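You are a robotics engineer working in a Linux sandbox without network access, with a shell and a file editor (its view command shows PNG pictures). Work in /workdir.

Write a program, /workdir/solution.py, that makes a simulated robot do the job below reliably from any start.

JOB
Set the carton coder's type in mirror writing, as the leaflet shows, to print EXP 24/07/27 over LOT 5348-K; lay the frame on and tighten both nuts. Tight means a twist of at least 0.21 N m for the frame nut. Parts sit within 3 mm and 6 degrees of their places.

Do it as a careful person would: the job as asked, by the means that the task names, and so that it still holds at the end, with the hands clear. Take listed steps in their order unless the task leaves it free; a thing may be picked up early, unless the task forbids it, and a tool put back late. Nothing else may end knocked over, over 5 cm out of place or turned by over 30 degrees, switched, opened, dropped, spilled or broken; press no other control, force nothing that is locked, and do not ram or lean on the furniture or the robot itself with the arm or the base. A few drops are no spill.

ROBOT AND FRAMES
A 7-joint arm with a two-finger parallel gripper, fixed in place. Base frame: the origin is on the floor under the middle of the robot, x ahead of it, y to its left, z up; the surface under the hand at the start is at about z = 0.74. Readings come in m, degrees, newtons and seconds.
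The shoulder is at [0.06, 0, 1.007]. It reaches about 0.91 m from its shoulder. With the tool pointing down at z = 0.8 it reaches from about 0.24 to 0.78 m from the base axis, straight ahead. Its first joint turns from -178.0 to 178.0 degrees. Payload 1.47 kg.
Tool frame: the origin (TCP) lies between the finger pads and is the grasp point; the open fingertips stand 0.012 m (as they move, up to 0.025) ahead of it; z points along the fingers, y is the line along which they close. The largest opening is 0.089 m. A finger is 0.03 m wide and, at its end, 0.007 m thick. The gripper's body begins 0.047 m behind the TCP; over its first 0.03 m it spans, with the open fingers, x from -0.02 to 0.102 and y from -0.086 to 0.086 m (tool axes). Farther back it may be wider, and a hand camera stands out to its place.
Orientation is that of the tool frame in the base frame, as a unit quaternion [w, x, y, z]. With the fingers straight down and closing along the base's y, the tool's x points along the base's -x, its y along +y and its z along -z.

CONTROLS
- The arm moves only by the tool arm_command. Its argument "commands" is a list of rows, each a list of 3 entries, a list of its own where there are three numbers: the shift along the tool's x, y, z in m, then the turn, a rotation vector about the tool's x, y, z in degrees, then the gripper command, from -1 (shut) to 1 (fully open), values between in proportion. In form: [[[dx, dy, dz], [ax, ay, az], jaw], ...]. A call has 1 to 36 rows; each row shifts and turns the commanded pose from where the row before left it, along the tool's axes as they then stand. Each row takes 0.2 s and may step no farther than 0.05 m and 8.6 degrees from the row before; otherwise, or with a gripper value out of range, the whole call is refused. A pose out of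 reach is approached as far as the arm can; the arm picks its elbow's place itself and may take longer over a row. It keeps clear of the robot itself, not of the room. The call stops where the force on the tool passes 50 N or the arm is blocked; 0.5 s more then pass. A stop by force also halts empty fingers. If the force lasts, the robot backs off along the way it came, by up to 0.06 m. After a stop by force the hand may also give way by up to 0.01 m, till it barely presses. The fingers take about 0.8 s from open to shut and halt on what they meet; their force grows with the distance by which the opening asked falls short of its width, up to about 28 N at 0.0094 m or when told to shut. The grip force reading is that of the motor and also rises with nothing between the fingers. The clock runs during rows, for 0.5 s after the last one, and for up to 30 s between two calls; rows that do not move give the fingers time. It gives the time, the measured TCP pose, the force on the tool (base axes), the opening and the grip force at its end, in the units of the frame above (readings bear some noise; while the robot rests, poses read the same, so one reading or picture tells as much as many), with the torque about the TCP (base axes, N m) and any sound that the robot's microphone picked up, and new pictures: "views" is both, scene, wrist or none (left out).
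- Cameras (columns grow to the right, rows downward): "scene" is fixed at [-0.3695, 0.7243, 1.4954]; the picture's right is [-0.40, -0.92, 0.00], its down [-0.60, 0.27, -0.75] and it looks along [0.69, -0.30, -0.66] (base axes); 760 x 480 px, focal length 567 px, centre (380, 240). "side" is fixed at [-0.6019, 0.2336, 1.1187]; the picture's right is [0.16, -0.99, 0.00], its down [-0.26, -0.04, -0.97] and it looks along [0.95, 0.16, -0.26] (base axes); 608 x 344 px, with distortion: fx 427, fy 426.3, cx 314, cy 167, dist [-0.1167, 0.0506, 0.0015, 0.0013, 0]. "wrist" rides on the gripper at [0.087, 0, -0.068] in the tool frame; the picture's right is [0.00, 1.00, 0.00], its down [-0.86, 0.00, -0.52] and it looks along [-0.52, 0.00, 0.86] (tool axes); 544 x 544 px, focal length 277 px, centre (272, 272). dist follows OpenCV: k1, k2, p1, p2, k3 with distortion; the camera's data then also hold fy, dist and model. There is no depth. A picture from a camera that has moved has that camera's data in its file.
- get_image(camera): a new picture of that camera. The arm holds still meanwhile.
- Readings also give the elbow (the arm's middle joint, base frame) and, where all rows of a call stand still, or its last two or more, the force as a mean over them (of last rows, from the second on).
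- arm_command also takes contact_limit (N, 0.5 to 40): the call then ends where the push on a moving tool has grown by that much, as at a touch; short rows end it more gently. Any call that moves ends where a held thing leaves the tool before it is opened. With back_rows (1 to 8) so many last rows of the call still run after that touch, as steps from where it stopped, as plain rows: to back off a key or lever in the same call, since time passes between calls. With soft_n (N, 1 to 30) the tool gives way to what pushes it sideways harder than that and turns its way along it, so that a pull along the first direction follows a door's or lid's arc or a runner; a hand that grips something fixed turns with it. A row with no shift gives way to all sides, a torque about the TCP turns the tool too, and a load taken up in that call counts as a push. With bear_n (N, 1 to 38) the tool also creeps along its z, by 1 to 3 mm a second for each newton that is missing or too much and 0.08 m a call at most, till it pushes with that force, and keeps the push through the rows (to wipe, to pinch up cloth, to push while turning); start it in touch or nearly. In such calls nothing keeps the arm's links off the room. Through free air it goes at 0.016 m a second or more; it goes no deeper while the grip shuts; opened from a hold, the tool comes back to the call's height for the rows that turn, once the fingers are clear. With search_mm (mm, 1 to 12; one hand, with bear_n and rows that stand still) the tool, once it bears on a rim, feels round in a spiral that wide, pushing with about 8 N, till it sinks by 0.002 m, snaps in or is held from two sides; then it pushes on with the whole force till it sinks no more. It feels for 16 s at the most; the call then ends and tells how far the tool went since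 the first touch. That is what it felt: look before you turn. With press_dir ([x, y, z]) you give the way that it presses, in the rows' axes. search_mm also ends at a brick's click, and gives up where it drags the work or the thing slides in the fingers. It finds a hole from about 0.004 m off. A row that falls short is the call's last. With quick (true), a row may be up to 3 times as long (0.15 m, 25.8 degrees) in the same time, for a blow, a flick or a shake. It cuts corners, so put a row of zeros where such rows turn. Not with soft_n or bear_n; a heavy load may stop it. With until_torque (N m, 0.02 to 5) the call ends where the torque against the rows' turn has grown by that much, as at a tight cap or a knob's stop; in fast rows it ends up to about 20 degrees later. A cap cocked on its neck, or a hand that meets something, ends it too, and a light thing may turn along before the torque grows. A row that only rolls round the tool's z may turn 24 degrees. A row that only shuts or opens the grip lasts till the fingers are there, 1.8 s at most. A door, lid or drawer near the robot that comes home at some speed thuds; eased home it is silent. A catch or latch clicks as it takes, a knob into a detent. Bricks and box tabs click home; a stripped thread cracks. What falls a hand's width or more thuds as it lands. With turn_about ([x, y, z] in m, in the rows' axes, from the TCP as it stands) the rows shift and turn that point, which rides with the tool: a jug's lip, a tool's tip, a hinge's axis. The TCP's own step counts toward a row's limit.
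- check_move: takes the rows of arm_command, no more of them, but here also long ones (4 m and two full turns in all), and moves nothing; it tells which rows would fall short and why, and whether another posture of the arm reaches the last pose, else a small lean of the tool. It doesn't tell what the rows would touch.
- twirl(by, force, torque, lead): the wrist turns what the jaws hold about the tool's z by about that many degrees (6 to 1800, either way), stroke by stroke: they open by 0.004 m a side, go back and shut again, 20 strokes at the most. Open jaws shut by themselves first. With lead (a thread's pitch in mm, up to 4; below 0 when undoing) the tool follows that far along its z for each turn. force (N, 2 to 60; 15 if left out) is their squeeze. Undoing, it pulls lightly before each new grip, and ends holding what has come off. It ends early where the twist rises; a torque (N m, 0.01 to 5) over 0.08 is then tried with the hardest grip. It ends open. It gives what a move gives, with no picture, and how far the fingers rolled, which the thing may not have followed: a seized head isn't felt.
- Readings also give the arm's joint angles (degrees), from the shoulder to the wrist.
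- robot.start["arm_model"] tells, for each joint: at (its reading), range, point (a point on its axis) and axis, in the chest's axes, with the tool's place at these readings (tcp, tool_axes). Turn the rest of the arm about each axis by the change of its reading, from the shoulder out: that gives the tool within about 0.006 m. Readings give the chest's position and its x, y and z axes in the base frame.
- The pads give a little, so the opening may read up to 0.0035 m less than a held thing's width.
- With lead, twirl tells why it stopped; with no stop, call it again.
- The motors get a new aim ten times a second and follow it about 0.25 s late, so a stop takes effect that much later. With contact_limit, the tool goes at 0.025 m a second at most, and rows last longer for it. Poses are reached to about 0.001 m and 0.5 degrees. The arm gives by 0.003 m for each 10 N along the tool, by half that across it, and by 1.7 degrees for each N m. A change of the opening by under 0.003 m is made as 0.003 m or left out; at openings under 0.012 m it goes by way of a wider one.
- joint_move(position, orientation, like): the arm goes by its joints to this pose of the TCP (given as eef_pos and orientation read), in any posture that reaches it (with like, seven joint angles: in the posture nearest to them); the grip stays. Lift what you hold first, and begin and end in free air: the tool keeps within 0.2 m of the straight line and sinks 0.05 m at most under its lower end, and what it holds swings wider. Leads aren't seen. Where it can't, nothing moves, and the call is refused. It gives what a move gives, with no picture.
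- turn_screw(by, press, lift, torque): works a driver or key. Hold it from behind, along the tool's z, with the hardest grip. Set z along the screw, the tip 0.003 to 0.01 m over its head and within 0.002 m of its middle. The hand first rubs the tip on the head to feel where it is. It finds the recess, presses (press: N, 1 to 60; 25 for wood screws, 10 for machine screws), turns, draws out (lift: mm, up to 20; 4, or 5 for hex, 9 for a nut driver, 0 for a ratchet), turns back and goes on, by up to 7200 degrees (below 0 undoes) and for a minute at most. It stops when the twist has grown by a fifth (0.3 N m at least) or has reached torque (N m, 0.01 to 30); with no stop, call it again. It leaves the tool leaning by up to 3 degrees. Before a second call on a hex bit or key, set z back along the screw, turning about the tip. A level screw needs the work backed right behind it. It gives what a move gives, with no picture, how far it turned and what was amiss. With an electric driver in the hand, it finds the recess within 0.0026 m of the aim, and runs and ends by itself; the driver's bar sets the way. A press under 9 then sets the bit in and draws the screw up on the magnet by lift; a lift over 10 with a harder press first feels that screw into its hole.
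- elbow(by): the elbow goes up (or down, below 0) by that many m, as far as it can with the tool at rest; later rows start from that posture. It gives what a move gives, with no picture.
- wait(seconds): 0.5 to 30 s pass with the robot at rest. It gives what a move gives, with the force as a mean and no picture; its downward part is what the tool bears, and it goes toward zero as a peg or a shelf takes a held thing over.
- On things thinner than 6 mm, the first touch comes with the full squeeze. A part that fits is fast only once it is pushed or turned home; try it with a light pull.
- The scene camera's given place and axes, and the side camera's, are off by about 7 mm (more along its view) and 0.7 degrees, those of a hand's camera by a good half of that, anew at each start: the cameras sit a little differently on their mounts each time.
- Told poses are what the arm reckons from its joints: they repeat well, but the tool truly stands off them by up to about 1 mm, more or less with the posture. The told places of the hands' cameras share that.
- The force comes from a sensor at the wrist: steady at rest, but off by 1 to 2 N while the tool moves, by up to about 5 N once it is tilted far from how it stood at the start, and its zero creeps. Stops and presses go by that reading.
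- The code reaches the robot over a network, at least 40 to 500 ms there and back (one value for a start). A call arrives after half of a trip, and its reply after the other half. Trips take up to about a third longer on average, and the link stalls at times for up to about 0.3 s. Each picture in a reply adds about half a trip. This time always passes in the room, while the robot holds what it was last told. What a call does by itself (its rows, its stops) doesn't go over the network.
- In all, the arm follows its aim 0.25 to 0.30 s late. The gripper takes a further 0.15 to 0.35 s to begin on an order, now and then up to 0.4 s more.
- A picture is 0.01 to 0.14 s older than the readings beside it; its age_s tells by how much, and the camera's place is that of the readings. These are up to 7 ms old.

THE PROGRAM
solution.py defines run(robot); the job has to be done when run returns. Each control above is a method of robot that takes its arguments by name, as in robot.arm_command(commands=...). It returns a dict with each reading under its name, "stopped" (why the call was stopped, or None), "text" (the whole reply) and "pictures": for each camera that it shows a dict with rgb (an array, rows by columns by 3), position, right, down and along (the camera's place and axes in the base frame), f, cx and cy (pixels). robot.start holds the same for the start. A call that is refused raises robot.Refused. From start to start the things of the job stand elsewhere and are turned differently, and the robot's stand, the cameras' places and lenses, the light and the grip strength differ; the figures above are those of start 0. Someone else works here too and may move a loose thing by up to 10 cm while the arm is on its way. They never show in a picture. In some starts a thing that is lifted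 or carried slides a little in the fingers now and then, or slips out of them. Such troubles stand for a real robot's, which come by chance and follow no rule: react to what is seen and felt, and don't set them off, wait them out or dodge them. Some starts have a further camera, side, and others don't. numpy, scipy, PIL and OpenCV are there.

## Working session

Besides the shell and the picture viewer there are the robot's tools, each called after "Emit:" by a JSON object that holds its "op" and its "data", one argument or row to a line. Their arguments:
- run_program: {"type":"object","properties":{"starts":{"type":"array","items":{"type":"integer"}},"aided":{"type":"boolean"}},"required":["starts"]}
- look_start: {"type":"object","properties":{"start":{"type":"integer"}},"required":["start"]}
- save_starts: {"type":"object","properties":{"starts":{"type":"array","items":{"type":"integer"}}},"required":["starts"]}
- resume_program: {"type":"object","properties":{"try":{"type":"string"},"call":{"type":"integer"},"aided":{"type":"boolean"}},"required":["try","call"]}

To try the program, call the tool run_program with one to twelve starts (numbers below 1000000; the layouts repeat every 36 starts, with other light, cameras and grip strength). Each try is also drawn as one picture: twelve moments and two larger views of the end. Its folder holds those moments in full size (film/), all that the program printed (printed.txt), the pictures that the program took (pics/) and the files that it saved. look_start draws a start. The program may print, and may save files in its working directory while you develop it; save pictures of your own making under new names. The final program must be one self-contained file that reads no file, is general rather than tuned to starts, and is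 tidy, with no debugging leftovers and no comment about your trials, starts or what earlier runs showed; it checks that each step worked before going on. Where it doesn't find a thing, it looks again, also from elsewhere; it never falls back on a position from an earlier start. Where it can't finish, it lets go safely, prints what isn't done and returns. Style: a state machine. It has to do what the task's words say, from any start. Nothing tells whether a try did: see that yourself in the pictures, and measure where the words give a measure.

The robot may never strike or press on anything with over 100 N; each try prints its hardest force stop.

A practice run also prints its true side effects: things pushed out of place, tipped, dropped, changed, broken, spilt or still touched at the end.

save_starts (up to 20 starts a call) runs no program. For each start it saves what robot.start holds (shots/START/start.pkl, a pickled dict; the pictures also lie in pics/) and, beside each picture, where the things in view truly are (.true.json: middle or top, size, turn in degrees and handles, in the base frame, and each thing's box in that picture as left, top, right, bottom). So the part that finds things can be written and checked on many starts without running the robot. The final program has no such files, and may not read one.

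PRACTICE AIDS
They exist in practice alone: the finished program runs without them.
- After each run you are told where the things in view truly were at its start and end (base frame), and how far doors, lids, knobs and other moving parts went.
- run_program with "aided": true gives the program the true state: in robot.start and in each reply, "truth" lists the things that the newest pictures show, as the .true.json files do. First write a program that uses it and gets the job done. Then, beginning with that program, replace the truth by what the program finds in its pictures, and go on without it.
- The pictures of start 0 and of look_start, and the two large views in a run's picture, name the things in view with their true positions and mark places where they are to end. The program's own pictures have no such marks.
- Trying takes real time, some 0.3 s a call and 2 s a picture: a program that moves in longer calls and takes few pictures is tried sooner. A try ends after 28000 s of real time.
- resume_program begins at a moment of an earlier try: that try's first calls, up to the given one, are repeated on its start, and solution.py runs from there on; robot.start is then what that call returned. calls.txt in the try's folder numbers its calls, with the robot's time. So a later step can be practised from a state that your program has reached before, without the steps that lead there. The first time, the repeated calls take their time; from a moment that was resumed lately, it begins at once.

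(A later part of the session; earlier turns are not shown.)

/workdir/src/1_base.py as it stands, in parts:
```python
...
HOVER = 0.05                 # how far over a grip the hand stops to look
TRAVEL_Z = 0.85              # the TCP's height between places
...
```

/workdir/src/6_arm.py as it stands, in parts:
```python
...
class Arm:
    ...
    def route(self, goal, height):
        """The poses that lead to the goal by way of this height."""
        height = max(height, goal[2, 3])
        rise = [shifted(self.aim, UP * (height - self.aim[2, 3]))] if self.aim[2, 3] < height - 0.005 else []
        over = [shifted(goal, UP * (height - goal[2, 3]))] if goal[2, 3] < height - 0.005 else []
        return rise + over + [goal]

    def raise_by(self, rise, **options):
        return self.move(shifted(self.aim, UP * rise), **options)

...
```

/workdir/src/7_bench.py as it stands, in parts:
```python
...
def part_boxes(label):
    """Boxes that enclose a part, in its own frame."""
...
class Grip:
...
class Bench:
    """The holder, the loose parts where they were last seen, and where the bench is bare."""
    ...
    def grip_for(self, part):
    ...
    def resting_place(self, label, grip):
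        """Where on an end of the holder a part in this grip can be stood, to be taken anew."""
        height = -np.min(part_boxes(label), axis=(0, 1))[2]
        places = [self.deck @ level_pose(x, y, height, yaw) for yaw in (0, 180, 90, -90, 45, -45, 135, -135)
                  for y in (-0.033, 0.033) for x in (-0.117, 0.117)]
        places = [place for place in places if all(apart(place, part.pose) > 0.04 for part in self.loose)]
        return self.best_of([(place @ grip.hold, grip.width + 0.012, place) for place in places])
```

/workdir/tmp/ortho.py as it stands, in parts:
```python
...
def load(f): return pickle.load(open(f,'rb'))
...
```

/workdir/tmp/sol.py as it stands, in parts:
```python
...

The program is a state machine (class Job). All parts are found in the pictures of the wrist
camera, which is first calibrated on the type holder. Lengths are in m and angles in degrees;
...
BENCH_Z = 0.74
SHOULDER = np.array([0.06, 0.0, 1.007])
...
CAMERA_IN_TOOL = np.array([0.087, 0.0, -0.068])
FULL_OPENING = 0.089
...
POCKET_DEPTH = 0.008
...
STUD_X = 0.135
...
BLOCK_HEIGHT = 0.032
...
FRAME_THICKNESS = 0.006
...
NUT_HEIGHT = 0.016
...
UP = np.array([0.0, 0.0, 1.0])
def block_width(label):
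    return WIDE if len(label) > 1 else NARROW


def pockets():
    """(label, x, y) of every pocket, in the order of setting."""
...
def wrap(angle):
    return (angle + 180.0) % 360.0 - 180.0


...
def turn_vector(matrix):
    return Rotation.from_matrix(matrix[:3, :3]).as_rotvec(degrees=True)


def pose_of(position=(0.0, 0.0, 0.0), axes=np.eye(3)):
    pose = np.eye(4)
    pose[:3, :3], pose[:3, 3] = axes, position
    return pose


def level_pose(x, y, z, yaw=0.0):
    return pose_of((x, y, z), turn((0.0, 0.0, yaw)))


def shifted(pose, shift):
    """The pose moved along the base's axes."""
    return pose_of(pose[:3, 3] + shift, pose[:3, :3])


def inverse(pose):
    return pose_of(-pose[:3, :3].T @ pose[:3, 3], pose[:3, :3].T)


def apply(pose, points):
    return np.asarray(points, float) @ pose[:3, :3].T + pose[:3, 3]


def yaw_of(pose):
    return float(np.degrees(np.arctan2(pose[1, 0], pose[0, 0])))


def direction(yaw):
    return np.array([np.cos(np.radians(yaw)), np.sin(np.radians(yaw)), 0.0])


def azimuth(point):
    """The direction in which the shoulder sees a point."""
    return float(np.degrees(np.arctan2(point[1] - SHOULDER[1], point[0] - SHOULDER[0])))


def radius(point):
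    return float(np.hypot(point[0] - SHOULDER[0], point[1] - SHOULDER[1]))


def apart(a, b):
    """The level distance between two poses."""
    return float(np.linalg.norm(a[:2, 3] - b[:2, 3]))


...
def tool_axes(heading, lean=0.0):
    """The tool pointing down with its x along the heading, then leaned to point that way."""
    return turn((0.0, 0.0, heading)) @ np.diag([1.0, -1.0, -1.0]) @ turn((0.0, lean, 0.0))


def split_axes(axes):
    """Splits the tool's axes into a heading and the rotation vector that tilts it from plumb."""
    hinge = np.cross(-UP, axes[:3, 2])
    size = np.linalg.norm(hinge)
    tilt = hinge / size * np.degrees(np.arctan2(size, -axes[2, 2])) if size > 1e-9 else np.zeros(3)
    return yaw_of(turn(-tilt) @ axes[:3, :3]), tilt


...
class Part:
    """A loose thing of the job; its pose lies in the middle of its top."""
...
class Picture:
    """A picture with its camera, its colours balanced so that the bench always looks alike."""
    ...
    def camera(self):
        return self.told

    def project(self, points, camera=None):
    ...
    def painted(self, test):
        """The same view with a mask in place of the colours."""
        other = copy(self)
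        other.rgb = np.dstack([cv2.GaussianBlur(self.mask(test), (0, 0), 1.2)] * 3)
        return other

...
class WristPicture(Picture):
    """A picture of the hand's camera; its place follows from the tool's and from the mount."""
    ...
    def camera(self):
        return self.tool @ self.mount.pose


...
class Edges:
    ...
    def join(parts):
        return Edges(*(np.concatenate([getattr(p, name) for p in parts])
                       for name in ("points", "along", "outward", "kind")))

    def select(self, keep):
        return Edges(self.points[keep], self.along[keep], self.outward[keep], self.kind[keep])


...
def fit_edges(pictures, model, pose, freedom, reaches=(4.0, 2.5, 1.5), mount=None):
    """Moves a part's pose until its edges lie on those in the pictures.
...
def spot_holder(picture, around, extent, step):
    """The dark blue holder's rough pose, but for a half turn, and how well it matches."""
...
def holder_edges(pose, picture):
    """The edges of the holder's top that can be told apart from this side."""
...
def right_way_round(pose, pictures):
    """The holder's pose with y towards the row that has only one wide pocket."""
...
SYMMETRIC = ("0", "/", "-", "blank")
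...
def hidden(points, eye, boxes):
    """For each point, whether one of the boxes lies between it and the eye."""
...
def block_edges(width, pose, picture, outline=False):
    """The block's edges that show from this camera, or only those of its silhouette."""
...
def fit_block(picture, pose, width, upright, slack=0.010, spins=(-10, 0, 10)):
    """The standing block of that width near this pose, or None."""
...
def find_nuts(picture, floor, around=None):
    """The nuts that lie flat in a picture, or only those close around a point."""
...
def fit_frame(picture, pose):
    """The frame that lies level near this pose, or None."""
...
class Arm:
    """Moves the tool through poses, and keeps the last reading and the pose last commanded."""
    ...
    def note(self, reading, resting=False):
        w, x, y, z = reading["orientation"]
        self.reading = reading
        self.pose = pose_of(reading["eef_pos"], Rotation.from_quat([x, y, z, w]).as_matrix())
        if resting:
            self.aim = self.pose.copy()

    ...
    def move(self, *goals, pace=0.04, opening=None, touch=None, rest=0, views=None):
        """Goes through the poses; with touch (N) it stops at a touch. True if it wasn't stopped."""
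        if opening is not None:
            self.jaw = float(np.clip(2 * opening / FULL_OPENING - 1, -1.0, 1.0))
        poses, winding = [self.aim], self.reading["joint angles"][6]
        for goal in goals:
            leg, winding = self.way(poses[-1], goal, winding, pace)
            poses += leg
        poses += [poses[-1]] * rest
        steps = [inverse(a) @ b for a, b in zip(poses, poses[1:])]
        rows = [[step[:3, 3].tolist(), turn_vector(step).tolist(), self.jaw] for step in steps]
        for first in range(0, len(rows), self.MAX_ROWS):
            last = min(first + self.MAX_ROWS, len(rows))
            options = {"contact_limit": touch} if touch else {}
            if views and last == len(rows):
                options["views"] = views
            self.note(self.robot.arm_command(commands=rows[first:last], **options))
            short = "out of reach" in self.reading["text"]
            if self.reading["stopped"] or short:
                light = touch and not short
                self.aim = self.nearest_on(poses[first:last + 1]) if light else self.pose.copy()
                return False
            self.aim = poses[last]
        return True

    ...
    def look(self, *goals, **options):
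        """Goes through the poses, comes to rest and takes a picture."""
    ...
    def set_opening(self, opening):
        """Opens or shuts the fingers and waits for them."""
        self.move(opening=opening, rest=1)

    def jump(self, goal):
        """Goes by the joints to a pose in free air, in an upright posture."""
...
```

```bash
cd /workdir && cat > src/8_job.py <<'E'


# --------------------------------------------------------------------------------------------
# The job

# Places to look from, in the holder's frame; the first round covers the trays and the bench's front.
FIRST_ROUND = ((-0.24, -0.15), (-0.44, -0.10), (-0.42, 0.08), (-0.27, 0.06), (0.0, 0.12), (0.27, 0.06),
               (0.44, 0.05), (0.42, -0.12), (0.21, -0.15), (0.0, -0.14))
STATIONS = tuple((x, y) for x in np.arange(-0.5, 0.51, 0.125) for y in (-0.16, -0.02, 0.12))


class GiveUp(Exception):
    """The job can't be finished."""


@dataclass
class Step:
    label: str
    seat: np.ndarray    # where the part is to end, in the holder's frame
    tries: int = 0


def job_steps():
    blocks = [Step(label, pose_of((x, y, BLOCK_HEIGHT - POCKET_DEPTH))) for label, x, y in pockets()]
    nuts = [Step("nut", pose_of((x, 0.0, FRAME_THICKNESS + NUT_HEIGHT))) for x in (STUD_X, -STUD_X)]
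    return blocks + [Step("frame", pose_of(UP * FRAME_THICKNESS))] + nuts


def viewpoint(point, height=0.25):
    """A pose of the tool that has the camera at this height over a point of the bench."""
    reach, heading = radius(point), azimuth(point)
    axes = tool_axes(heading, np.interp(reach, (0.35, 0.6), (0.0, 28.0)))
    eye = SHOULDER + direction(heading) * np.clip(reach + np.interp(reach, (0.35, 0.6), (0.04, 0.0)), 0.36, 0.8)
    eye[2] = BENCH_Z + height
    return pose_of(eye - axes @ CAMERA_IN_TOOL, axes)


class Job:
    """The state machine: each state does its work and returns the next state."""

    def __init__(self, robot):
        self.robot = robot
        self.arm = Arm(robot)
        self.steps = job_steps()
        self.bench = None
        self.part = None        # the part in hand or about to be taken
        self.grip = None
        self.lost_at = None

    def run(self):
        state = self.find_holder
        try:
            while state:
                state = state()
        except GiveUp as reason:
            self.give_up(reason)

    @property
    def step(self):
        return self.steps[0]

    # ---- getting to know the bench

    def find_holder(self):
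        """Spots the holder in the first pictures, or else by looking round, and looks at it from above."""
        start, arm = self.robot.start, self.arm
        pictures = [WristPicture(start, arm.mount) if name == "wrist" else Picture(shot)
                    for name, shot in start["pictures"].items()]
        hints = sorted((spot_holder(p, (0.2, 0.1), 0.9, 0.006) for p in pictures), key=lambda hint: -hint[1])
        places = [pose[:3, 3] for pose, score in hints if score > 0.3]
        places += [SHOULDER + 0.5 * direction(bearing) for bearing in (60, 25, -10, -45, -80, 95)]
        for place in places:
            arm.jump(viewpoint(place, 0.33))
            pose, score = spot_holder(arm.look(), place, 0.3, 0.003)
            if score > 0.3:
                self.bench = Bench(pose)
                if self.calibrate():
                    return self.survey
        raise GiveUp("the holder wasn't found")

    def calibrate(self):
        """Fits the holder's pose and the camera's mount to views from three sides."""
        arm, holder = self.arm, self.bench.holder
        if abs(wrap(yaw_of(holder) + 90 - azimuth(holder[:3, 3]))) > 90:
            holder = holder @ level_pose(0, 0, 0, 180)
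        pictures = [arm.look(holder @ pose_of((x, y, z), tool_axes(heading))) for x, y, z, heading in (
            (-0.05, 0.0, 0.12, 0.0), (0.0, -0.02, 0.13, 90.0), (-0.02, 0.0, 0.10, 180.0), (0.09, 0.0, 0.10, 180.0))]
        rough = fit_edges([p.painted(holder_blue) for p in pictures], holder_outline, holder,
                          (10, 10, 0, 0, 0, 3), (30.0, 16.0, 8.0, 4.0), arm.mount)
        fit = fit_edges(pictures, holder_edges, right_way_round(rough.pose, pictures),
                        (10, 10, 0, 0.2, 0.2, 3), (3.0, 2.0, 1.5), arm.mount)
        self.bench = Bench(level_pose(*fit.pose[:3, 3], yaw_of(fit.pose)))
        log("cal", fit.share, fit.count, fit.pose, inverse(arm.mount.told) @ arm.mount.pose)
        if fit.share < 0.75:
            arm.mount.pose = arm.mount.told.copy()
        return fit.share >= 0.75

    def look_over(self, x, y):
        goal = viewpoint(apply(self.bench.holder, (x, y, 0.0)))
        self.bench.note(self.arm.look(*self.arm.route(goal, TRAVEL_Z)))

    def survey(self):
        for x, y in FIRST_ROUND:
            self.look_over(x, y)
        return self.choose

    def candidates(self):
        return [part for part in self.bench.loose if part.label == self.step.label]

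    def choose(self):
        """Picks the part for the next step."""
        if not self.steps:
            return self.inspect
        if not self.candidates():
            return self.search
        self.part = min(self.candidates(), key=lambda part: apart(part.pose, self.bench.holder))
        return self.approach

    def search(self):
        """Looks for a missing part, first around where it was lost."""
        origin = inverse(self.bench.holder) @ (self.bench.holder if self.lost_at is None else self.lost_at)
        for x, y in [origin[:2, 3]] + sorted(STATIONS, key=lambda place: np.linalg.norm(place - origin[:2, 3])):
            self.look_over(x, y)
            if self.candidates():
                return self.choose
        raise GiveUp(f"the part '{self.step.label}' wasn't found")

    def lose(self, where):
        """Forgets the present part's place."""
        self.bench.loose = [part for part in self.bench.loose if part is not self.part]
        self.part, self.lost_at = None, where
        return self.search

    # ---- taking a part

    def refit(self, picture, part):
        """The part as this close picture shows it, or None."""
        if part.label == "nut":
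            nuts = find_nuts(picture, lambda *_: part.pose[2, 3] - NUT_HEIGHT, part.pose[:3, 3])
            return min(nuts, key=lambda nut: apart(nut.pose, part.pose), default=None)
        if part.label == "frame":
            return fit_frame(picture, part.pose)
        return fit_block(picture, part.pose, block_width(part.label), yaw_of(part.pose))

    def approach(self):
        """Goes over the part and makes sure of its place, its kind and the room around it."""
        arm, part = self.arm, self.part
        self.step.tries += 1
        if self.step.tries > 12:
            raise GiveUp(f"the part '{self.step.label}' couldn't be put in place")
        self.grip = self.bench.grip_for(part)
        if self.grip is None:
            raise GiveUp(f"there is no way to take hold of the part '{part.label}'")
        picture = arm.look(*arm.route(shifted(part.pose @ self.grip.hold, UP * HOVER), TRAVEL_Z),
                           opening=self.grip.opening)
        seen = self.refit(picture, part)
        log("approach", part, seen, self.grip)
        if seen is None or seen.label != part.label:
            return self.lose(part.pose)
        change = inverse(part.pose) @ seen.pose
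        part.pose, part.trust = seen.pose, seen.trust
        if np.linalg.norm(change[:3, 3]) > 0.005 or abs(yaw_of(change)) > 6:
            return self.approach
        return self.take

    def take(self):
        """Lowers the open hand round the part, shuts it and lifts."""
        arm, part, grip = self.arm, self.part, self.grip
        tool = part.pose @ grip.hold
        arm.move(shifted(tool, UP * 0.035))
        if not arm.move(tool, pace=0.005, touch=6.0, rest=1):
            log("take stopped", arm.reading["stopped"])
            arm.raise_by(HOVER)
            return self.lose(part.pose)
        arm.set_opening(0.0)
        log("shut", arm.opening, grip.width, inverse(tool) @ arm.pose)
        if abs(arm.opening - grip.width) > 0.0035:
            arm.set_opening(grip.opening)
            arm.raise_by(HOVER)
            return self.lose(part.pose)
        held = inverse(arm.pose) @ part.pose
        held[1, 3] = 0.0
        self.grip = Grip(inverse(held), grip.opening, arm.opening, grip.direct)
        self.bench.loose.remove(part)
        snap(self, "shut")
        arm.move(shifted(arm.aim, UP * 0.02), pace=0.01)
        arm.move(shifted(arm.aim, UP * (TRAVEL_Z - arm.aim[2, 3])))
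        if not self.holding():
            return self.lose(part.pose)
        if not grip.direct:
            return self.stand_aside
        return {"frame": self.lay_frame, "nut": self.start_nut}.get(part.label, self.set_block)

    def holding(self):
        return abs(self.arm.opening - self.grip.width) < 0.003

    def carry(self, place):
        """Brings the part in hand over a place, and takes a picture."""
        tool = place @ self.grip.hold
        return self.arm.look(*self.arm.route(shifted(tool, UP * (TRAVEL_Z - tool[2, 3])), TRAVEL_Z))

    def lower(self, place, free, touch=4.0):
        """Lowers the part in hand to a place until it touches; returns how far above the place it stopped."""
        arm, tool = self.arm, place @ self.grip.hold
        if arm.move(shifted(tool, UP * free), pace=0.005, touch=touch + 2):
            log("lower", inverse(shifted(tool, UP * free)) @ arm.pose)
            arm.move(shifted(tool, -UP * 0.003), pace=0.002, touch=touch)
        gap = (arm.pose @ inverse(self.grip.hold))[2, 3] - place[2, 3]
        log("lowered", gap, arm.reading["stopped"], arm.reading["force"])
        return gap

    def release(self, room):
        self.arm.set_opening(min(self.grip.width + room, FULL_OPENING))
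        return self.arm.look(shifted(self.arm.aim, UP * HOVER))

    def stand_aside(self):
        """Stands a part that was taken aslant on the holder's end, where a plumb hand reaches it."""
        place = self.bench.resting_place(self.part.label, self.grip)
        if place is None:
            raise GiveUp("there is no free place to stand a part on")
        self.carry(place)
        if not self.holding():
            return self.lose(self.arm.pose)
        self.lower(place, 0.006)
        self.release(0.012)
        self.part.pose = place
        self.bench.loose.append(self.part)
        return self.approach

    # ---- putting parts in their places

    def holder_in(self, picture):
        """The holder's pose as a close picture shows it."""
        things = [(inverse(part.pose), part_boxes(part.label)) for part in self.bench.fitted + [self.part]]

        def edges_in_view(pose, view):
            edges, eye = holder_edges(pose, view), view.camera[:3, 3]
            covered = np.zeros(len(edges.points), bool)
            for to_thing, boxes in things:
                grown = np.add(boxes, np.array([[-0.002], [0.002]]))
                covered |= hidden(apply(to_thing @ pose, edges.points), apply(to_thing, eye), grown)
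            return edges.select(~covered)

        fit = fit_edges([picture], edges_in_view, self.bench.holder, (1, 1, 0.5, 0.05, 0.05, 0.2), (3.0, 2.0, 1.5))
        log("holder", fit.share, fit.count, inverse(self.bench.holder) @ fit.pose)
        return fit.pose if fit.share > 0.6 and fit.count > 60 else self.bench.holder

    def done(self, pose):
        self.bench.fitted.append(Part(self.step.label, pose, 1.0))
        self.steps.pop(0)
        self.part = self.lost_at = None
        return self.choose

    def set_block(self):
        arm = self.arm
        seat = self.bench.holder @ self.step.seat
        if self.part.label in SYMMETRIC and yaw_of(self.grip.hold) % 360 < 90:
            self.grip.hold = level_pose(0, 0, 0, 180) @ self.grip.hold if self.part.label == "blank" else self.grip.hold
        for attempt in range(3):
            picture = self.carry(seat)
            if not self.holding():
                return self.lose(arm.pose)
            self.part.pose = picture.tool @ inverse(self.grip.hold)
            snap(self, "hover", picture)
            seat = self.holder_in(picture) @ self.step.seat
            if self.lower(seat, POCKET_DEPTH + 0.004) < 0.003:
                snap(self, "seated")
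                picture = self.release(0.011)
                snap(self, "after", picture)
                return self.done(seat)
            snap(self, "high")
        raise GiveUp("block")

    def lay_frame(self):
        arm = self.arm
        seat = self.bench.holder @ self.step.seat
        picture = self.carry(seat)
        if not self.holding():
            return self.lose(arm.pose)
        self.part.pose = picture.tool @ inverse(self.grip.hold)
        snap(self, "hover", picture)
        arm.move(shifted(seat @ self.grip.hold, UP * 0.03))
        snap(self, "low")
        if self.lower(seat, 0.028, 5.0) < 0.003:
            snap(self, "seated")
            picture = self.release(0.016)
            snap(self, "after", picture)
            return self.done(seat)
        snap(self, "high")
        raise GiveUp("frame")

    def start_nut(self):
        arm = self.arm
        seat = self.bench.holder @ self.step.seat
        seat = seat @ level_pose(0, 0, 0, azimuth(seat[:3, 3]) - yaw_of(seat) - split_axes(self.grip.hold)[0])
        picture = self.carry(seat)
        if not self.holding():
            return self.lose(arm.pose)
        self.part.pose = picture.tool @ inverse(self.grip.hold)
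        snap(self, "hover", picture)
        gap = self.lower(seat, 0.016, 3.0)
        snap(self, "seated")
        if gap > 0.009:
            raise GiveUp("nut")
        for _ in range(6):
            arm.note(self.robot.twirl(by=1800, force=15, torque=0.3, lead=1.0), resting=True)
            log("twirl", arm.reading["stopped"], arm.reading["text"][:300], arm.pose)
            if arm.reading["stopped"]:
                break
        snap(self, "after", arm.look(shifted(arm.aim, UP * HOVER)))
        return self.done(seat)

    def inspect(self):
        self.arm.look(*self.arm.route(viewpoint(self.bench.holder[:3, 3]), TRAVEL_Z))
        print("done")

    def give_up(self, reason):
        print("Not finished:", reason)


def run(robot):
    Job(robot).run()
E
cat > src/dev.py <<'E'


# ---- development only
import pickle, time, os, traceback, copy as _copy
T0 = time.time()
SNAPS = []
CALLS = [0]
def _fmt(x):
    if isinstance(x, np.ndarray) and x.shape == (4, 4):
        return "<%s|%s>" % (" ".join("%.1f" % v for v in x[:3, 3] * 1e3), " ".join("%.2f" % v for v in turn_vector(x)))
    if isinstance(x, Part):
        return "%s%s t%.2f" % (x.label, _fmt(x.pose), x.trust)
    if isinstance(x, Grip):
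        h, t = split_axes(x.hold)
        return "grip(h%.0f l%.0f z%.0f o%.0f %s)" % (h, np.linalg.norm(t), x.hold[2, 3] * 1e3, x.opening * 1e3, "D" if x.direct else "relay")
    if isinstance(x, float):
        return "%.4f" % x
    return str(x)
LOG = []
def log(*a):
    LOG.append("[%d] " % CALLS[0] + " ".join(_fmt(x) for x in a))
def snap(job, tag, picture=None):
    if picture is None:
        if not EXTRA: return
        job.arm.look()
    r = {k: v for k, v in job.arm.reading.items()}
    SNAPS.append(dict(tag=tag, call=CALLS[0], reading=r, label=job.step.label if job.steps else None, seat=job.step.seat if job.steps else None, hold=job.grip.hold.copy() if job.grip else None,
                      mount=(job.arm.mount.told, job.arm.mount.pose.copy()), holder=job.bench.holder, fitted=[(p.label, p.pose) for p in job.bench.fitted], tint=job.arm.tint))
class Proxy:
    def __init__(self, robot): self.r = robot
    def __getattr__(self, n):
        v = getattr(self.r, n)
        if n in ("start", "Refused"): return v
        def f(*a, **k):
            CALLS[0] += 1
            o = v(*a, **k)
            if n != "check_move" and (o.get("stopped") or "out of reach" in o["text"]):
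                log("  *", n, o["text"][:o["text"].find("clock:")].strip().replace("\n", " / ")[:260])
            return o
        return f
def _state(job):
    P = lambda l: [(p.label, p.pose, p.trust) for p in l]
    return dict(call=CALLS[0], left=len(job.steps), mount=(job.arm.mount.told, job.arm.mount.pose), aim=job.arm.aim, jaw=job.arm.jaw, holder=job.bench.holder,
                loose=P(job.bench.loose), fitted=P(job.bench.fitted), bare=job.bench.bare, tint=job.arm.tint)
def run(robot):
    states = []
    if RESUME:
        st = [s for s in pickle.load(open("/workdir/runs/%s/states.pkl" % RESUME[0], "rb")) if s["call"] == RESUME[1]][0]
        if "wrist" not in robot.start["pictures"]:
            robot.start = robot.arm_command(commands=[[[0, 0, 0], [0, 0, 0], st["jaw"]]], views="wrist"); CALLS[0] += 1
    job = Job(Proxy(robot))
    state = job.find_holder
    if RESUME:
        CALLS[0] += st["call"]
        job.arm.mount.told, job.arm.mount.pose = st["mount"]; job.arm.aim = st["aim"]; job.arm.jaw = st["jaw"]; job.arm.tint = st["tint"]
        job.bench = Bench(st["holder"]); job.bench.bare = st["bare"]
        job.bench.loose = [Part(*p) for p in st["loose"]]; job.bench.fitted = [Part(*p) for p in st["fitted"]]
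        job.steps = job.steps[len(job.steps) - st["left"]:]
        state = job.choose
    try:
        try:
            while state:
                if state.__name__ == "choose":
                    states.append(_state(job))
                    if STOP and len(job.steps) <= STOP: break
                log("==", state.__name__, job.step.label if job.steps else "", "clock %.0f real %.0f" % (job.arm.reading["clock"], time.time() - T0))
                state = state()
        except GiveUp as reason:
            log("GIVEUP", reason)
            job.give_up(reason)
    except Exception:
        log(traceback.format_exc()); print(traceback.format_exc()[-600:])
    finally:
        open("log.txt", "w").write("\n".join(LOG) + "\n")
        pickle.dump(SNAPS, open("snaps.pkl", "wb")); pickle.dump(states, open("states.pkl", "wb"))
        print("left", len(job.steps), "real %.0f" % (time.time() - T0))
E
cat > build.sh <<'E'
#!/bin/bash
# ./build.sh [dev "RESUME=('010_start0',55); EXTRA=1; STOP=3" | final]
cd /workdir
cat src/[0-9]_*.py > tmp/sol.py
if [ "$1" = final ]; then python3 tmp/strip.py tmp/sol.py > solution.py
else (cat tmp/sol.py src/${1:-dev}.py; echo "RESUME=None; EXTRA=0; STOP=0"; echo "$2") > solution.py; fi
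printf '\ndef log(*a): pass\ndef snap(*a): pass\n' >> tmp/sol.py
python3 -m py_compile solution.py && wc -l solution.py
E
cat > tmp/strip.py <<'E'
import sys,re
for l in open(sys.argv[1]):
    if not re.match(r'\s*(log|snap)\(',l): sys.stdout.write(l)
E
./build.sh dev "EXTRA=1"; df -h /workdir | tail -1
```

```text
1541 solution.py
/dev/vda        252G  2.0G   80G   3% /
```

Emit:
{"op": "run_program", "data": {
  "starts": [0]
}}

```text
start 0: the program ran to its end; ended at 220 s after 106 calls; force stops 0; side effects: dc type is still touched; picture: runs/010_start0/film.png
truly, at the start (base frame, m): expiry word type block middle [0.356, 0.256, 0.757], turned 60.0 degrees; figure two type block middle [0.626, 0.277, 0.761], turned -38.0 degrees; figure four type block middle [0.626, 0.36, 0.761], turned -38.0 degrees; slash type block middle [0.168, 0.649, 0.761], turned -59.0 degrees; figure nought type block middle [0.545, 0.172, 0.761], turned -38.0 degrees; figure seven type block middle [0.254, 0.76, 0.761], turned -59.0 degrees; slash type block middle [0.112, 0.614, 0.761], turned -59.0 degrees; figure two type block middle [0.224, 0.683, 0.761], turned -59.0 degrees; figure seven type block middle [0.666, 0.329, 0.761], turned -38.0 degrees; lot word type block middle [0.318, 0.381, 0.757], turned 167.0 degrees; figure five type block middle [0.505, 0.203, 0.761], turned -38.0 degrees; figure three type block middle [0.546, 0.255, 0.761], turned -38.0 degrees; figure four type block middle [0.281, 0.718, 0.761], turned -59.0 degrees; figure eight type block middle [0.198, 0.726, 0.761], turned -59.0 degrees; dash type block middle [0.085, 0.657, 0.761], turned -59.0 degrees; letter k type block middle [0.586, 0.307, 0.761], turned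 -38.0 degrees
truly, at the end (base frame, m): expiry word type block middle [0.451, 0.435, 0.769], turned -45.0 degrees; figure two type block middle [0.626, 0.277, 0.761], turned -38.0 degrees; figure four type block middle [0.626, 0.36, 0.761], turned -38.0 degrees; slash type block middle [0.404, 0.482, 0.774], turned -45.0 degrees; figure nought type block middle [0.545, 0.172, 0.761], turned -38.0 degrees; figure seven type block middle [0.254, 0.76, 0.761], turned -59.0 degrees; slash type block middle [0.112, 0.614, 0.761], turned -59.0 degrees; figure two type block middle [0.431, 0.455, 0.769], turned -45.0 degrees; figure seven type block middle [0.666, 0.329, 0.761], turned -38.0 degrees; lot word type block middle [0.318, 0.381, 0.757], turned 167.0 degrees; figure five type block middle [0.505, 0.203, 0.761], turned -38.0 degrees; figure three type block middle [0.546, 0.255, 0.761], turned -38.0 degrees; figure four type block middle [0.417, 0.469, 0.769], turned -46.0 degrees; figure eight type block middle [0.198, 0.726, 0.761], turned -59.0 degrees; dash type block middle [0.085, 0.657, 0.761], turned -59.0 degrees; letter k type block middle [0.586, 0.307, 0.761], turned -38.0 degrees
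Not finished: block
left 17 real 198
```

```bash
cd /workdir && cat runs/010_start0/log.txt | cut -c1-230
```

```text
[0] == find_holder EXP clock 0 real 0
[6] cal 0.9256 1530 <375.5 467.5 760.0|-0.05 0.01 -44.96> <1.1 -2.3 -1.9|0.06 -0.25 -0.29>
[6] == survey EXP clock 19 real 14
[16] == choose EXP clock 55 real 50
[16] == approach EXP clock 55 real 50
[17] approach EXP<355.8 256.2 772.0|0.00 0.00 61.04> t0.41 EXP<355.9 256.1 772.0|0.00 0.00 60.33> t0.55 grip(h0 l0 z8 o38 D)
[17] == take EXP clock 58 real 52
[20] shut 0.0180 0.0180 <-0.3 -0.7 -0.7|0.26 0.02 0.08>
[23] == set_block EXP clock 66 real 59
[24] holder 0.8410 164 <-0.1 0.2 -0.1|-0.00 -0.00 -0.12>
[25] lower <0.1 -0.1 -1.6|-0.04 -0.10 0.38>
[26]   * arm_command 
[26] lowered -0.0001 stopped in row 8: the force on the tool changed by as much as was asked; the commanded pose now lies on the row's line, as far along as the tool got [0.0, -0.1, 0.1]
[29] == choose 2 clock 80 real 72
[29] == approach 2 clock 80 real 72
[30] approach 2<224.3 683.3 776.0|0.00 0.00 -59.85> t0.51 2<224.2 683.0 776.0|0.00 0.00 -58.82> t0.59 grip(h90 l12 z7 o33 relay)
[30] == take 2 clock 84 real 74
[33] shut 0.0152 0.0152 <1.3 -0.3 -0.3|-0.16 -0.00 0.27>
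[36] == stand_aside 2 clock 92 real 82
[38] lower <0.7 -0.1 0.4|-0.06 0.11 0.19>
[39]   * arm_command 
[39] lowered -0.0002 stopped in row 5: the force on the tool changed by as much as was asked; the commanded pose now lies on the row's line, as far along as the tool got [0.0, -0.2, 0.5]
[41] == approach 2 clock 101 real 91
[42] approach 2<269.4 526.8 792.0|0.00 0.00 -44.96> t0.59 2<271.0 527.4 792.0|0.00 0.00 -45.65> t0.54 grip(h180 l0 z14 o30 D)
[42] == take 2 clock 105 real 94
[45] shut 0.0180 0.0180 <-0.7 1.0 -0.4|-0.11 0.04 0.14>
[48] == set_block 2 clock 114 real 100
[49] holder 0.9015 293 <0.2 0.3 -0.3|0.00 -0.00 -0.04>
[50] lower <-0.1 0.1 0.8|0.11 -0.04 0.40>
[51]   * arm_command 
[51] lowered 0.0053 stopped in row 6: the force on the tool changed by as much as was asked; the commanded pose now lies on the row's line, as far along as the tool got [0.1, -0.1, -0.7]
[53] holder 0.8985 292 <0.1 0.2 -0.1|-0.00 -0.01 -0.01>
[54] lower <-1.0 0.3 0.5|-0.00 0.01 0.28>
[55]   * arm_command 
[55] lowered 0.0052 stopped in row 6: the force on the tool changed by as much as was asked; the commanded pose now lies on the row's line, as far along as the tool got [-0.1, -0.1, -0.5]
[57] holder 0.8889 288 <-0.1 0.2 -0.3|0.00 -0.01 0.00>
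[58] lower <-0.8 0.2 1.0|0.00 0.00 0.29>
[59]   * arm_command 
[59] lowered 0.0001 stopped in row 8: the force on the tool changed by as much as was asked; the commanded pose now lies on the row's line, as far along as the tool got [0.0, -0.1, -0.3]
[62] == choose 4 clock 138 real 125
[62] == approach 4 clock 138 real 125
[63] approach 4<280.2 717.8 776.0|0.00 0.00 -59.53> t0.47 4<281.2 718.0 776.0|0.00 0.00 -58.68> t0.66 grip(h90 l24 z6 o33 relay)
[63] == take 4 clock 143 real 128
[66] shut 0.0152 0.0152 <1.9 0.3 0.8|-0.09 0.09 0.22>
[69] == stand_aside 4 clock 151 real 135
[71] lower <0.7 0.0 1.1|-0.09 -0.03 0.10>
[72]   * arm_command 
[72] lowered -0.0001 stopped in row 5: the force on the tool changed by as much as was asked; the commanded pose now lies on the row's line, as far along as the tool got [0.1, -0.4, 0.0]
[74] == approach 4 clock 161 real 143
[75] approach 4<269.4 526.8 792.0|0.00 0.00 -44.96> t0.66 4<270.4 527.4 792.0|0.00 0.00 -45.37> t0.54 grip(h180 l0 z14 o30 D)
[75] == take 4 clock 165 real 146
[78] shut 0.0180 0.0180 <-0.1 0.7 0.1|-0.26 -0.02 0.42>
[81] == set_block 4 clock 173 real 153
[82] holder 0.9069 302 <-0.2 0.2 -0.2|0.01 -0.00 -0.01>
[83] lower <-0.4 -0.4 0.5|0.16 0.06 0.40>
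[84]   * arm_command 
[84] lowered 0.0003 stopped in row 8: the force on the tool changed by as much as was asked; the commanded pose now lies on the row's line, as far along as the tool got [-0.2, 0.0, -0.3]
[87] == choose / clock 184 real 163
[87] == approach / clock 184 real 163
[88] approach /<167.9 649.0 776.0|0.00 0.00 -57.70> t0.44 /<168.0 649.1 776.0|0.00 0.00 -58.64> t0.56 grip(h180 l0 z8 o38 D)
[88] == take / clock 188 real 165
[91] shut 0.0180 0.0180 <0.1 1.5 -0.5|0.20 -0.11 0.28>
[94] == set_block / clock 196 real 173
[95] holder 0.9208 279 <-0.3 0.4 -0.0|0.01 -0.01 -0.01>
[96] lower <-0.9 0.6 -0.4|0.08 -0.11 0.29>
[97]   * arm_command 
[97] lowered 0.0056 stopped in row 6: the force on the tool changed by as much as was asked; the commanded pose now lies on the row's line, as far along as the tool got [-0.3, 0.5, -0.4]
[99] holder 0.9309 283 <0.0 0.1 -0.3|0.00 -0.00 -0.02>
[100] lower <-0.8 0.7 0.2|0.08 -0.12 0.28>
[101]   * arm_command 
[101] lowered 0.0055 stopped in row 6: the force on the tool changed by as much as was asked; the commanded pose now lies on the row's line, as far along as the tool got [-0.5, 0.6, -0.6]
[103] holder 0.9243 281 <0.0 0.1 -0.1|0.00 -0.01 -0.00>
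[104] lower <-1.7 0.6 0.6|0.23 -0.06 0.30>
[105]   * arm_command 
[105] lowered 0.0051 stopped in row 6: the force on the tool changed by as much as was asked; the commanded pose now lies on the row's line, as far along as the tool got [0.1, 0.4, -0.8]
[106] GIVEUP block
```

```bash
cd /workdir && cat > src/exp1.py <<'E'

def log(*a): pass
def run(robot):
    arm=Arm(robot); out=[]
    G=level_pose(0.3755,0.4675,0.76,-45)@pose_of((0.0,0.03,0.07),tool_axes(180))
    arm.jump(shifted(G,UP*0.08)); arm.move(G,opening=0.02,rest=2)
    def rec(tag):
        d=inverse(arm.aim)@arm.pose
        out.append('%s aim %s got %s err %s rot %s j %s'%(tag,np.round(arm.aim[:3,3]*1e3,1),np.round(arm.pose[:3,3]*1e3,1),np.round((arm.pose-arm.aim)[:3,3]*1e3,1),np.round(turn_vector(d),2),arm.reading['joint angles']))
    rec('start')
    for i in range(10): arm.move(shifted(arm.aim,(0.0003,0,0))); rec('x')
    for i in range(6): arm.move(shifted(arm.aim,(0,0.0003,0))); rec('y')
    for i in range(6): arm.move(shifted(arm.aim,(0,0,-0.0007))); rec('z')
    for i in range(3): arm.move(shifted(arm.aim,(0,0,-0.003)),touch=4.0,pace=0.002); rec('zt'); arm.move(rest=1); rec(' r'); 
    for i in range(3): arm.move(shifted(arm.aim,(0,0,0.05))); rec('up'); arm.move(shifted(arm.aim,(0,0,-0.05)),touch=6.0,pace=0.005); rec('dn'); arm.move(rest=1); rec(' r');arm.move(rest=3); rec(' r')
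    P=arm.aim.copy()
    for d in ((0.1,0,0.05),(-0.1,0,0.05),(0,0.1,0.05),(0,-0.1,0.05)):
        arm.move(shifted(P,d)); arm.move(P); rec('back'); arm.move(rest=1); rec(' r')
    for i in range(6): arm.move(arm.aim@level_pose(0,0,0,0.15)); rec('yaw')
    open('log.txt','w').write('\n'.join(out)+'\n')
E
./build.sh exp1
```

```text
1485 solution.py
```

Emit:
{"op": "run_program", "data": {
  "starts": [0]
}}

```text
start 0: the program ran to its end; ended at 69 s after 60 calls; force stops 0; side effects: none; picture: runs/011_start0/film.png
truly, at the start (base frame, m): expiry word type block middle [0.356, 0.256, 0.757], turned 60.0 degrees; figure two type block middle [0.626, 0.277, 0.761], turned -38.0 degrees; figure four type block middle [0.626, 0.36, 0.761], turned -38.0 degrees; slash type block middle [0.168, 0.649, 0.761], turned -59.0 degrees; figure nought type block middle [0.545, 0.172, 0.761], turned -38.0 degrees; figure seven type block middle [0.254, 0.76, 0.761], turned -59.0 degrees; slash type block middle [0.112, 0.614, 0.761], turned -59.0 degrees; figure two type block middle [0.224, 0.683, 0.761], turned -59.0 degrees; figure seven type block middle [0.666, 0.329, 0.761], turned -38.0 degrees; lot word type block middle [0.318, 0.381, 0.757], turned 167.0 degrees; figure five type block middle [0.505, 0.203, 0.761], turned -38.0 degrees; figure three type block middle [0.546, 0.255, 0.761], turned -38.0 degrees; figure four type block middle [0.281, 0.718, 0.761], turned -59.0 degrees; figure eight type block middle [0.198, 0.726, 0.761], turned -59.0 degrees; dash type block middle [0.085, 0.657, 0.761], turned -59.0 degrees; letter k type block middle [0.586, 0.307, 0.761], turned -38.0 degrees
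truly, at the end (base frame, m): expiry word type block middle [0.356, 0.256, 0.757], turned 60.0 degrees; figure two type block middle [0.626, 0.277, 0.761], turned -38.0 degrees; figure four type block middle [0.626, 0.36, 0.761], turned -38.0 degrees; slash type block middle [0.168, 0.649, 0.761], turned -59.0 degrees; figure nought type block middle [0.545, 0.172, 0.761], turned -38.0 degrees; figure seven type block middle [0.254, 0.76, 0.761], turned -59.0 degrees; slash type block middle [0.112, 0.614, 0.761], turned -59.0 degrees; figure two type block middle [0.224, 0.683, 0.761], turned -59.0 degrees; figure seven type block middle [0.666, 0.329, 0.761], turned -38.0 degrees; lot word type block middle [0.318, 0.381, 0.757], turned 167.0 degrees; figure five type block middle [0.505, 0.203, 0.761], turned -38.0 degrees; figure three type block middle [0.546, 0.255, 0.761], turned -38.0 degrees; figure four type block middle [0.281, 0.718, 0.761], turned -59.0 degrees; figure eight type block middle [0.198, 0.726, 0.761], turned -59.0 degrees; dash type block middle [0.085, 0.657, 0.761], turned -59.0 degrees; letter k type block middle [0.586, 0.307, 0.761], turned -38.0 degrees
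```

```bash
cd /workdir && cat runs/011_start0/log.txt
```

```text
start aim [396.7 488.7 830. ] got [396.4 488.7 830.5] err [-0.3 -0.   0.5] rot [0.3  0.12 0.03] j [53.6, 32.2, 2.1, 95.7, -1.2, 52.4, -78.9]
x aim [397.  488.7 830. ] got [396.4 488.6 829.5] err [-0.6 -0.1 -0.5] rot [0.3  0.12 0.03] j [53.6, 32.3, 2.2, 95.7, -1.2, 52.3, -78.9]
x aim [397.3 488.7 830. ] got [397.6 488.3 829.6] err [ 0.3 -0.4 -0.4] rot [0.3  0.12 0.03] j [53.5, 32.3, 2.1, 95.7, -1.2, 52.3, -79.0]
x aim [397.6 488.7 830. ] got [397.5 488.3 829.5] err [-0.1 -0.4 -0.5] rot [0.3  0.12 0.03] j [53.5, 32.4, 2.1, 95.7, -1.2, 52.3, -79.0]
x aim [397.9 488.7 830. ] got [397.5 488.3 829.5] err [-0.4 -0.4 -0.5] rot [0.3  0.12 0.03] j [53.5, 32.3, 2.1, 95.7, -1.2, 52.3, -79.0]
x aim [398.2 488.7 830. ] got [397.7 489.2 829.6] err [-0.5  0.5 -0.4] rot [0.3  0.12 0.03] j [53.5, 32.5, 2.2, 95.4, -1.2, 52.4, -79.0]
x aim [398.5 488.7 830. ] got [398.8 488.5 829.5] err [ 0.3 -0.2 -0.5] rot [0.3  0.12 0.03] j [53.4, 32.6, 2.1, 95.3, -1.2, 52.4, -79.1]
x aim [398.8 488.7 830. ] got [398.6 488.6 829.5] err [-0.2 -0.1 -0.5] rot [0.3  0.12 0.03] j [53.4, 32.6, 2.1, 95.3, -1.2, 52.4, -79.1]
x aim [399.1 488.7 830. ] got [398.6 488.6 829.5] err [-0.5 -0.1 -0.5] rot [0.3  0.12 0.03] j [53.4, 32.6, 2.1, 95.3, -1.2, 52.4, -79.1]
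x aim [399.4 488.7 830. ] got [398.6 488.6 829.5] err [-0.8 -0.1 -0.5] rot [0.3  0.12 0.03] j [53.4, 32.6, 2.1, 95.3, -1.2, 52.4, -79.1]
x aim [399.7 488.7 830. ] got [399.8 488.4 829.5] err [ 0.1 -0.3 -0.5] rot [0.3  0.12 0.03] j [53.3, 32.6, 2.1, 95.3, -1.2, 52.4, -79.2]
y aim [399.7 489.  830. ] got [399.6 488.5 829.4] err [-0.1 -0.5 -0.6] rot [0.3  0.12 0.03] j [53.3, 32.6, 2.1, 95.3, -1.2, 52.4, -79.2]
y aim [399.7 489.3 830. ] got [400.  489.3 829.5] err [ 0.3 -0.  -0.5] rot [0.3  0.12 0.03] j [53.4, 32.8, 2.1, 95.0, -1.2, 52.6, -79.1]
y aim [399.7 489.6 830. ] got [400.1 489.3 829.5] err [ 0.4 -0.3 -0.5] rot [0.3  0.12 0.03] j [53.4, 32.8, 2.1, 95.0, -1.2, 52.5, -79.1]
y aim [399.7 489.9 830. ] got [399.1 489.6 829.4] err [-0.6 -0.3 -0.6] rot [0.3  0.12 0.03] j [53.4, 32.7, 2.2, 95.1, -1.2, 52.5, -79.0]
y aim [399.7 490.2 830. ] got [399.2 489.6 829.4] err [-0.5 -0.6 -0.6] rot [0.3  0.12 0.03] j [53.4, 32.7, 2.2, 95.0, -1.2, 52.5, -79.0]
y aim [399.7 490.5 830. ] got [399.5 490.5 829.4] err [-0.2 -0.  -0.6] rot [0.3  0.12 0.03] j [53.4, 32.9, 2.2, 94.7, -1.2, 52.6, -79.0]
z aim [399.7 490.5 829.3] got [399.4 490.5 829.4] err [-0.3 -0.   0.1] rot [0.3  0.12 0.03] j [53.4, 32.9, 2.2, 94.8, -1.2, 52.6, -79.0]
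z aim [399.7 490.5 828.6] got [399.6 490.4 828.4] err [-0.1 -0.1 -0.2] rot [0.3  0.12 0.03] j [53.4, 33.0, 2.2, 94.8, -1.3, 52.5, -79.0]
z aim [399.7 490.5 827.9] got [399.5 490.4 827.4] err [-0.2 -0.1 -0.5] rot [0.3  0.12 0.03] j [53.4, 33.1, 2.2, 94.8, -1.3, 52.4, -79.0]
z aim [399.7 490.5 827.2] got [399.5 490.4 827.3] err [-0.2 -0.1  0.1] rot [0.3  0.12 0.03] j [53.4, 33.1, 2.2, 94.9, -1.3, 52.4, -79.0]
z aim [399.7 490.5 826.5] got [399.5 490.4 826.4] err [-0.2 -0.1 -0.1] rot [0.3  0.12 0.03] j [53.4, 33.2, 2.2, 94.9, -1.3, 52.2, -79.0]
z aim [399.7 490.5 825.8] got [399.6 490.3 825.2] err [-0.1 -0.2 -0.6] rot [0.3  0.12 0.03] j [53.4, 33.3, 2.2, 94.9, -1.3, 52.1, -79.0]
zt aim [399.7 490.5 822.8] got [399.7 490.5 822.9] err [-0.  -0.   0.1] rot [0.3  0.12 0.03] j [53.4, 33.5, 2.2, 95.0, -1.3, 51.8, -79.0]
 r aim [399.7 490.5 822.8] got [399.7 490.4 822.9] err [-0.  -0.1  0.1] rot [0.3  0.12 0.03] j [53.4, 33.5, 2.2, 95.0, -1.3, 51.8, -79.0]
zt aim [399.7 490.5 819.8] got [399.7 490.5 819.7] err [-0.  -0.  -0.1] rot [0.3  0.12 0.03] j [53.4, 33.8, 2.2, 95.1, -1.3, 51.5, -79.0]
 r aim [399.7 490.5 819.8] got [399.8 490.6 820.1] err [0.1 0.1 0.3] rot [0.3  0.12 0.03] j [53.4, 33.8, 2.2, 95.1, -1.3, 51.4, -79.0]
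zt aim [399.7 490.5 816.8] got [399.9 490.4 816.3] err [ 0.2 -0.1 -0.5] rot [0.3  0.12 0.03] j [53.3, 34.1, 2.3, 95.2, -1.4, 51.1, -79.0]
 r aim [399.7 490.5 816.8] got [400.  490.5 816.7] err [ 0.3 -0.  -0.1] rot [0.3  0.12 0.03] j [53.3, 34.1, 2.3, 95.2, -1.4, 51.1, -79.0]
up aim [399.7 490.5 866.8] got [399.2 490.  867.2] err [-0.5 -0.5  0.4] rot [-0.02  0.26 -0.08] j [52.9, 29.7, 2.9, 93.3, -1.5, 57.0, -78.9]
dn aim [399.7 490.5 816.8] got [399.3 490.6 816.5] err [-0.4  0.1 -0.3] rot [ 0.09  0.21 -0.08] j [52.6, 34.0, 3.2, 95.4, -2.1, 50.8, -78.5]
 r aim [399.7 490.5 816.8] got [399.4 490.7 817. ] err [-0.3  0.2  0.2] rot [ 0.09  0.21 -0.08] j [52.6, 33.9, 3.2, 95.4, -2.1, 50.8, -78.5]
 r aim [399.7 490.5 816.8] got [399.4 490.7 817. ] err [-0.3  0.2  0.2] rot [ 0.09  0.21 -0.08] j [52.6, 33.9, 3.2, 95.4, -2.1, 50.8, -78.5]
up aim [399.7 490.5 866.8] got [399.1 489.6 866.7] err [-0.6 -0.9 -0.1] rot [0.09 0.21 0.03] j [52.1, 29.7, 3.8, 93.4, -2.1, 57.0, -78.5]
dn aim [399.7 490.5 816.8] got [399.7 490.1 817.9] err [-0.  -0.4  1.1] rot [0.09 0.21 0.03] j [53.6, 33.8, 1.9, 95.5, -1.1, 50.9, -79.1]
 r aim [399.7 490.5 816.8] got [399.6 490.1 817.9] err [-0.1 -0.4  1.1] rot [0.09 0.21 0.03] j [53.7, 33.7, 1.9, 95.5, -1.1, 50.8, -79.1]
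 r aim [399.7 490.5 816.8] got [399.7 490.1 817.9] err [-0.  -0.4  1.1] rot [0.09 0.21 0.03] j [53.7, 33.7, 1.9, 95.5, -1.1, 50.8, -79.1]
up aim [399.7 490.5 866.8] got [399.6 490.  867.6] err [-0.1 -0.5  0.8] rot [0.09 0.21 0.03] j [53.2, 29.7, 2.5, 93.2, -1.3, 57.2, -79.0]
dn aim [399.7 490.5 816.8] got [399.3 490.1 817.8] err [-0.4 -0.4  1. ] rot [ 0.09  0.21 -0.08] j [52.9, 33.8, 2.8, 95.5, -1.8, 50.9, -78.7]
 r aim [399.7 490.5 816.8] got [399.4 490.1 818.2] err [-0.3 -0.4  1.4] rot [0.09 0.21 0.03] j [52.9, 33.7, 2.8, 95.5, -1.8, 50.9, -78.7]
 r aim [399.7 490.5 816.8] got [399.4 490.1 818.1] err [-0.3 -0.4  1.3] rot [0.09 0.21 0.03] j [52.9, 33.8, 2.8, 95.5, -1.8, 50.9, -78.7]
back aim [399.7 490.5 816.8] got [399.9 490.5 818.3] err [ 0.2 -0.   1.5] rot [0.04 0.11 0.03] j [53.6, 33.7, 2.0, 95.5, -1.3, 50.8, -79.0]
 r aim [399.7 490.5 816.8] got [399.4 490.1 818.1] err [-0.3 -0.4  1.3] rot [ 0.09  0.21 -0.08] j [53.5, 33.7, 2.0, 95.6, -1.2, 50.8, -79.1]
back aim [399.7 490.5 816.8] got [399.3 490.9 818. ] err [-0.4  0.4  1.2] rot [ 0.24  0.27 -0.08] j [53.8, 33.9, 1.7, 95.3, -0.8, 51.0, -79.4]
 r aim [399.7 490.5 816.8] got [399.5 490.3 818. ] err [-0.2 -0.2  1.2] rot [0.09 0.21 0.03] j [53.9, 33.7, 1.6, 95.5, -0.9, 50.8, -79.2]
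back aim [399.7 490.5 816.8] got [399.1 490.4 818.8] err [-0.6 -0.1  2. ] rot [-0.02  0.26 -0.08] j [52.3, 33.6, 3.6, 95.7, -2.2, 50.7, -78.4]
 r aim [399.7 490.5 816.8] got [399.3 490.6 818.1] err [-0.4  0.1  1.3] rot [0.09 0.21 0.03] j [52.3, 33.8, 3.5, 95.5, -2.3, 50.9, -78.4]
back aim [399.7 490.5 816.8] got [399.7 490.3 818. ] err [-0.  -0.2  1.2] rot [0.15 0.06 0.03] j [53.0, 33.9, 2.8, 95.3, -1.8, 51.0, -78.6]
 r aim [399.7 490.5 816.8] got [399.3 490.  818.1] err [-0.4 -0.5  1.3] rot [0.09 0.21 0.03] j [52.9, 33.7, 2.8, 95.6, -1.8, 50.8, -78.7]
yaw aim [399.7 490.5 816.8] got [399.3 490.  818. ] err [-0.4 -0.5  1.2] rot [ 0.09  0.21 -0.23] j [52.9, 33.7, 2.8, 95.6, -1.8, 50.8, -78.7]
yaw aim [399.7 490.5 816.8] got [399.3 489.9 818. ] err [-0.4 -0.6  1.2] rot [0.09 0.21 0.13] j [53.0, 33.7, 2.7, 95.6, -1.7, 50.8, -78.2]
yaw aim [399.7 490.5 816.8] got [399.3 490.  818. ] err [-0.4 -0.5  1.2] rot [ 0.09  0.21 -0.02] j [53.0, 33.7, 2.7, 95.6, -1.7, 50.8, -78.2]
yaw aim [399.7 490.5 816.8] got [399.3 490.  818. ] err [-0.4 -0.5  1.2] rot [ 0.09  0.21 -0.17] j [53.0, 33.7, 2.7, 95.6, -1.7, 50.8, -78.2]
yaw aim [399.7 490.5 816.8] got [399.3 490.  818. ] err [-0.4 -0.5  1.2] rot [ 0.09  0.21 -0.32] j [53.0, 33.7, 2.7, 95.6, -1.7, 50.8, -78.2]
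yaw aim [399.7 490.5 816.8] got [399.3 489.9 818. ] err [-0.4 -0.6  1.2] rot [0.09 0.21 0.11] j [53.1, 33.7, 2.6, 95.6, -1.7, 50.8, -77.7]
```

```bash
cd /workdir/tmp && cat >> dev.py <<'E'
def snaps(run):
    return pickle.load(open(f'/workdir/runs/{run}/snaps.pkl','rb'))
class _M: pass
def pic(s):
    m=_M(); m.told,m.pose=s['mount']
    return WristPicture(s['reading'],m,s['tint'])
def crop(im,c,h,w,k=1):
    return im[max(0,int((c[1]-h)*k)):int((c[1]+h)*k),max(0,int((c[0]-w)*k)):int((c[0]+w)*k)]
E
cat > t1.py <<'E'
from dev import *
S=snaps('010_start0'); print([(s['tag'],s['label']) for s in S])
ims=[]
for s in [S[i] for i in (0,1,2,3,5,6,7,14,15,18,19,20)]:
    p=pic(s); k=3
    im=cv2.resize(masked(p),None,fx=k,fy=k,interpolation=cv2.INTER_CUBIC)
    B=p.tool@inverse(s['hold'])
    if s['tag']!='after': dots(im,p.project(apply(B,block_edges(block_width(s['label']),B,p).points)),(255,0,0),k,1.3)
    im=crop(im,(272,320),95,75,k); cv2.putText(im,s['tag']+s['label'],(3,20),0,0.7,(0,255,255),2); ims.append(im)
sheet(ims,4,'m1.png')
E
python3 t1.py
```

```text
[('shut', 'EXP'), ('hover', 'EXP'), ('seated', 'EXP'), ('after', 'EXP'), ('shut', '2'), ('shut', '2'), ('hover', '2'), ('high', '2'), ('hover', '2'), ('high', '2'), ('hover', '2'), ('seated', '2'), ('after', '2'), ('shut', '4'), ('shut', '4'), ('hover', '4'), ('seated', '4'), ('after', '4'), ('shut', '/'), ('hover', '/'), ('high', '/'), ('hover', '/'), ('high', '/'), ('hover', '/'), ('high', '/')]
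```

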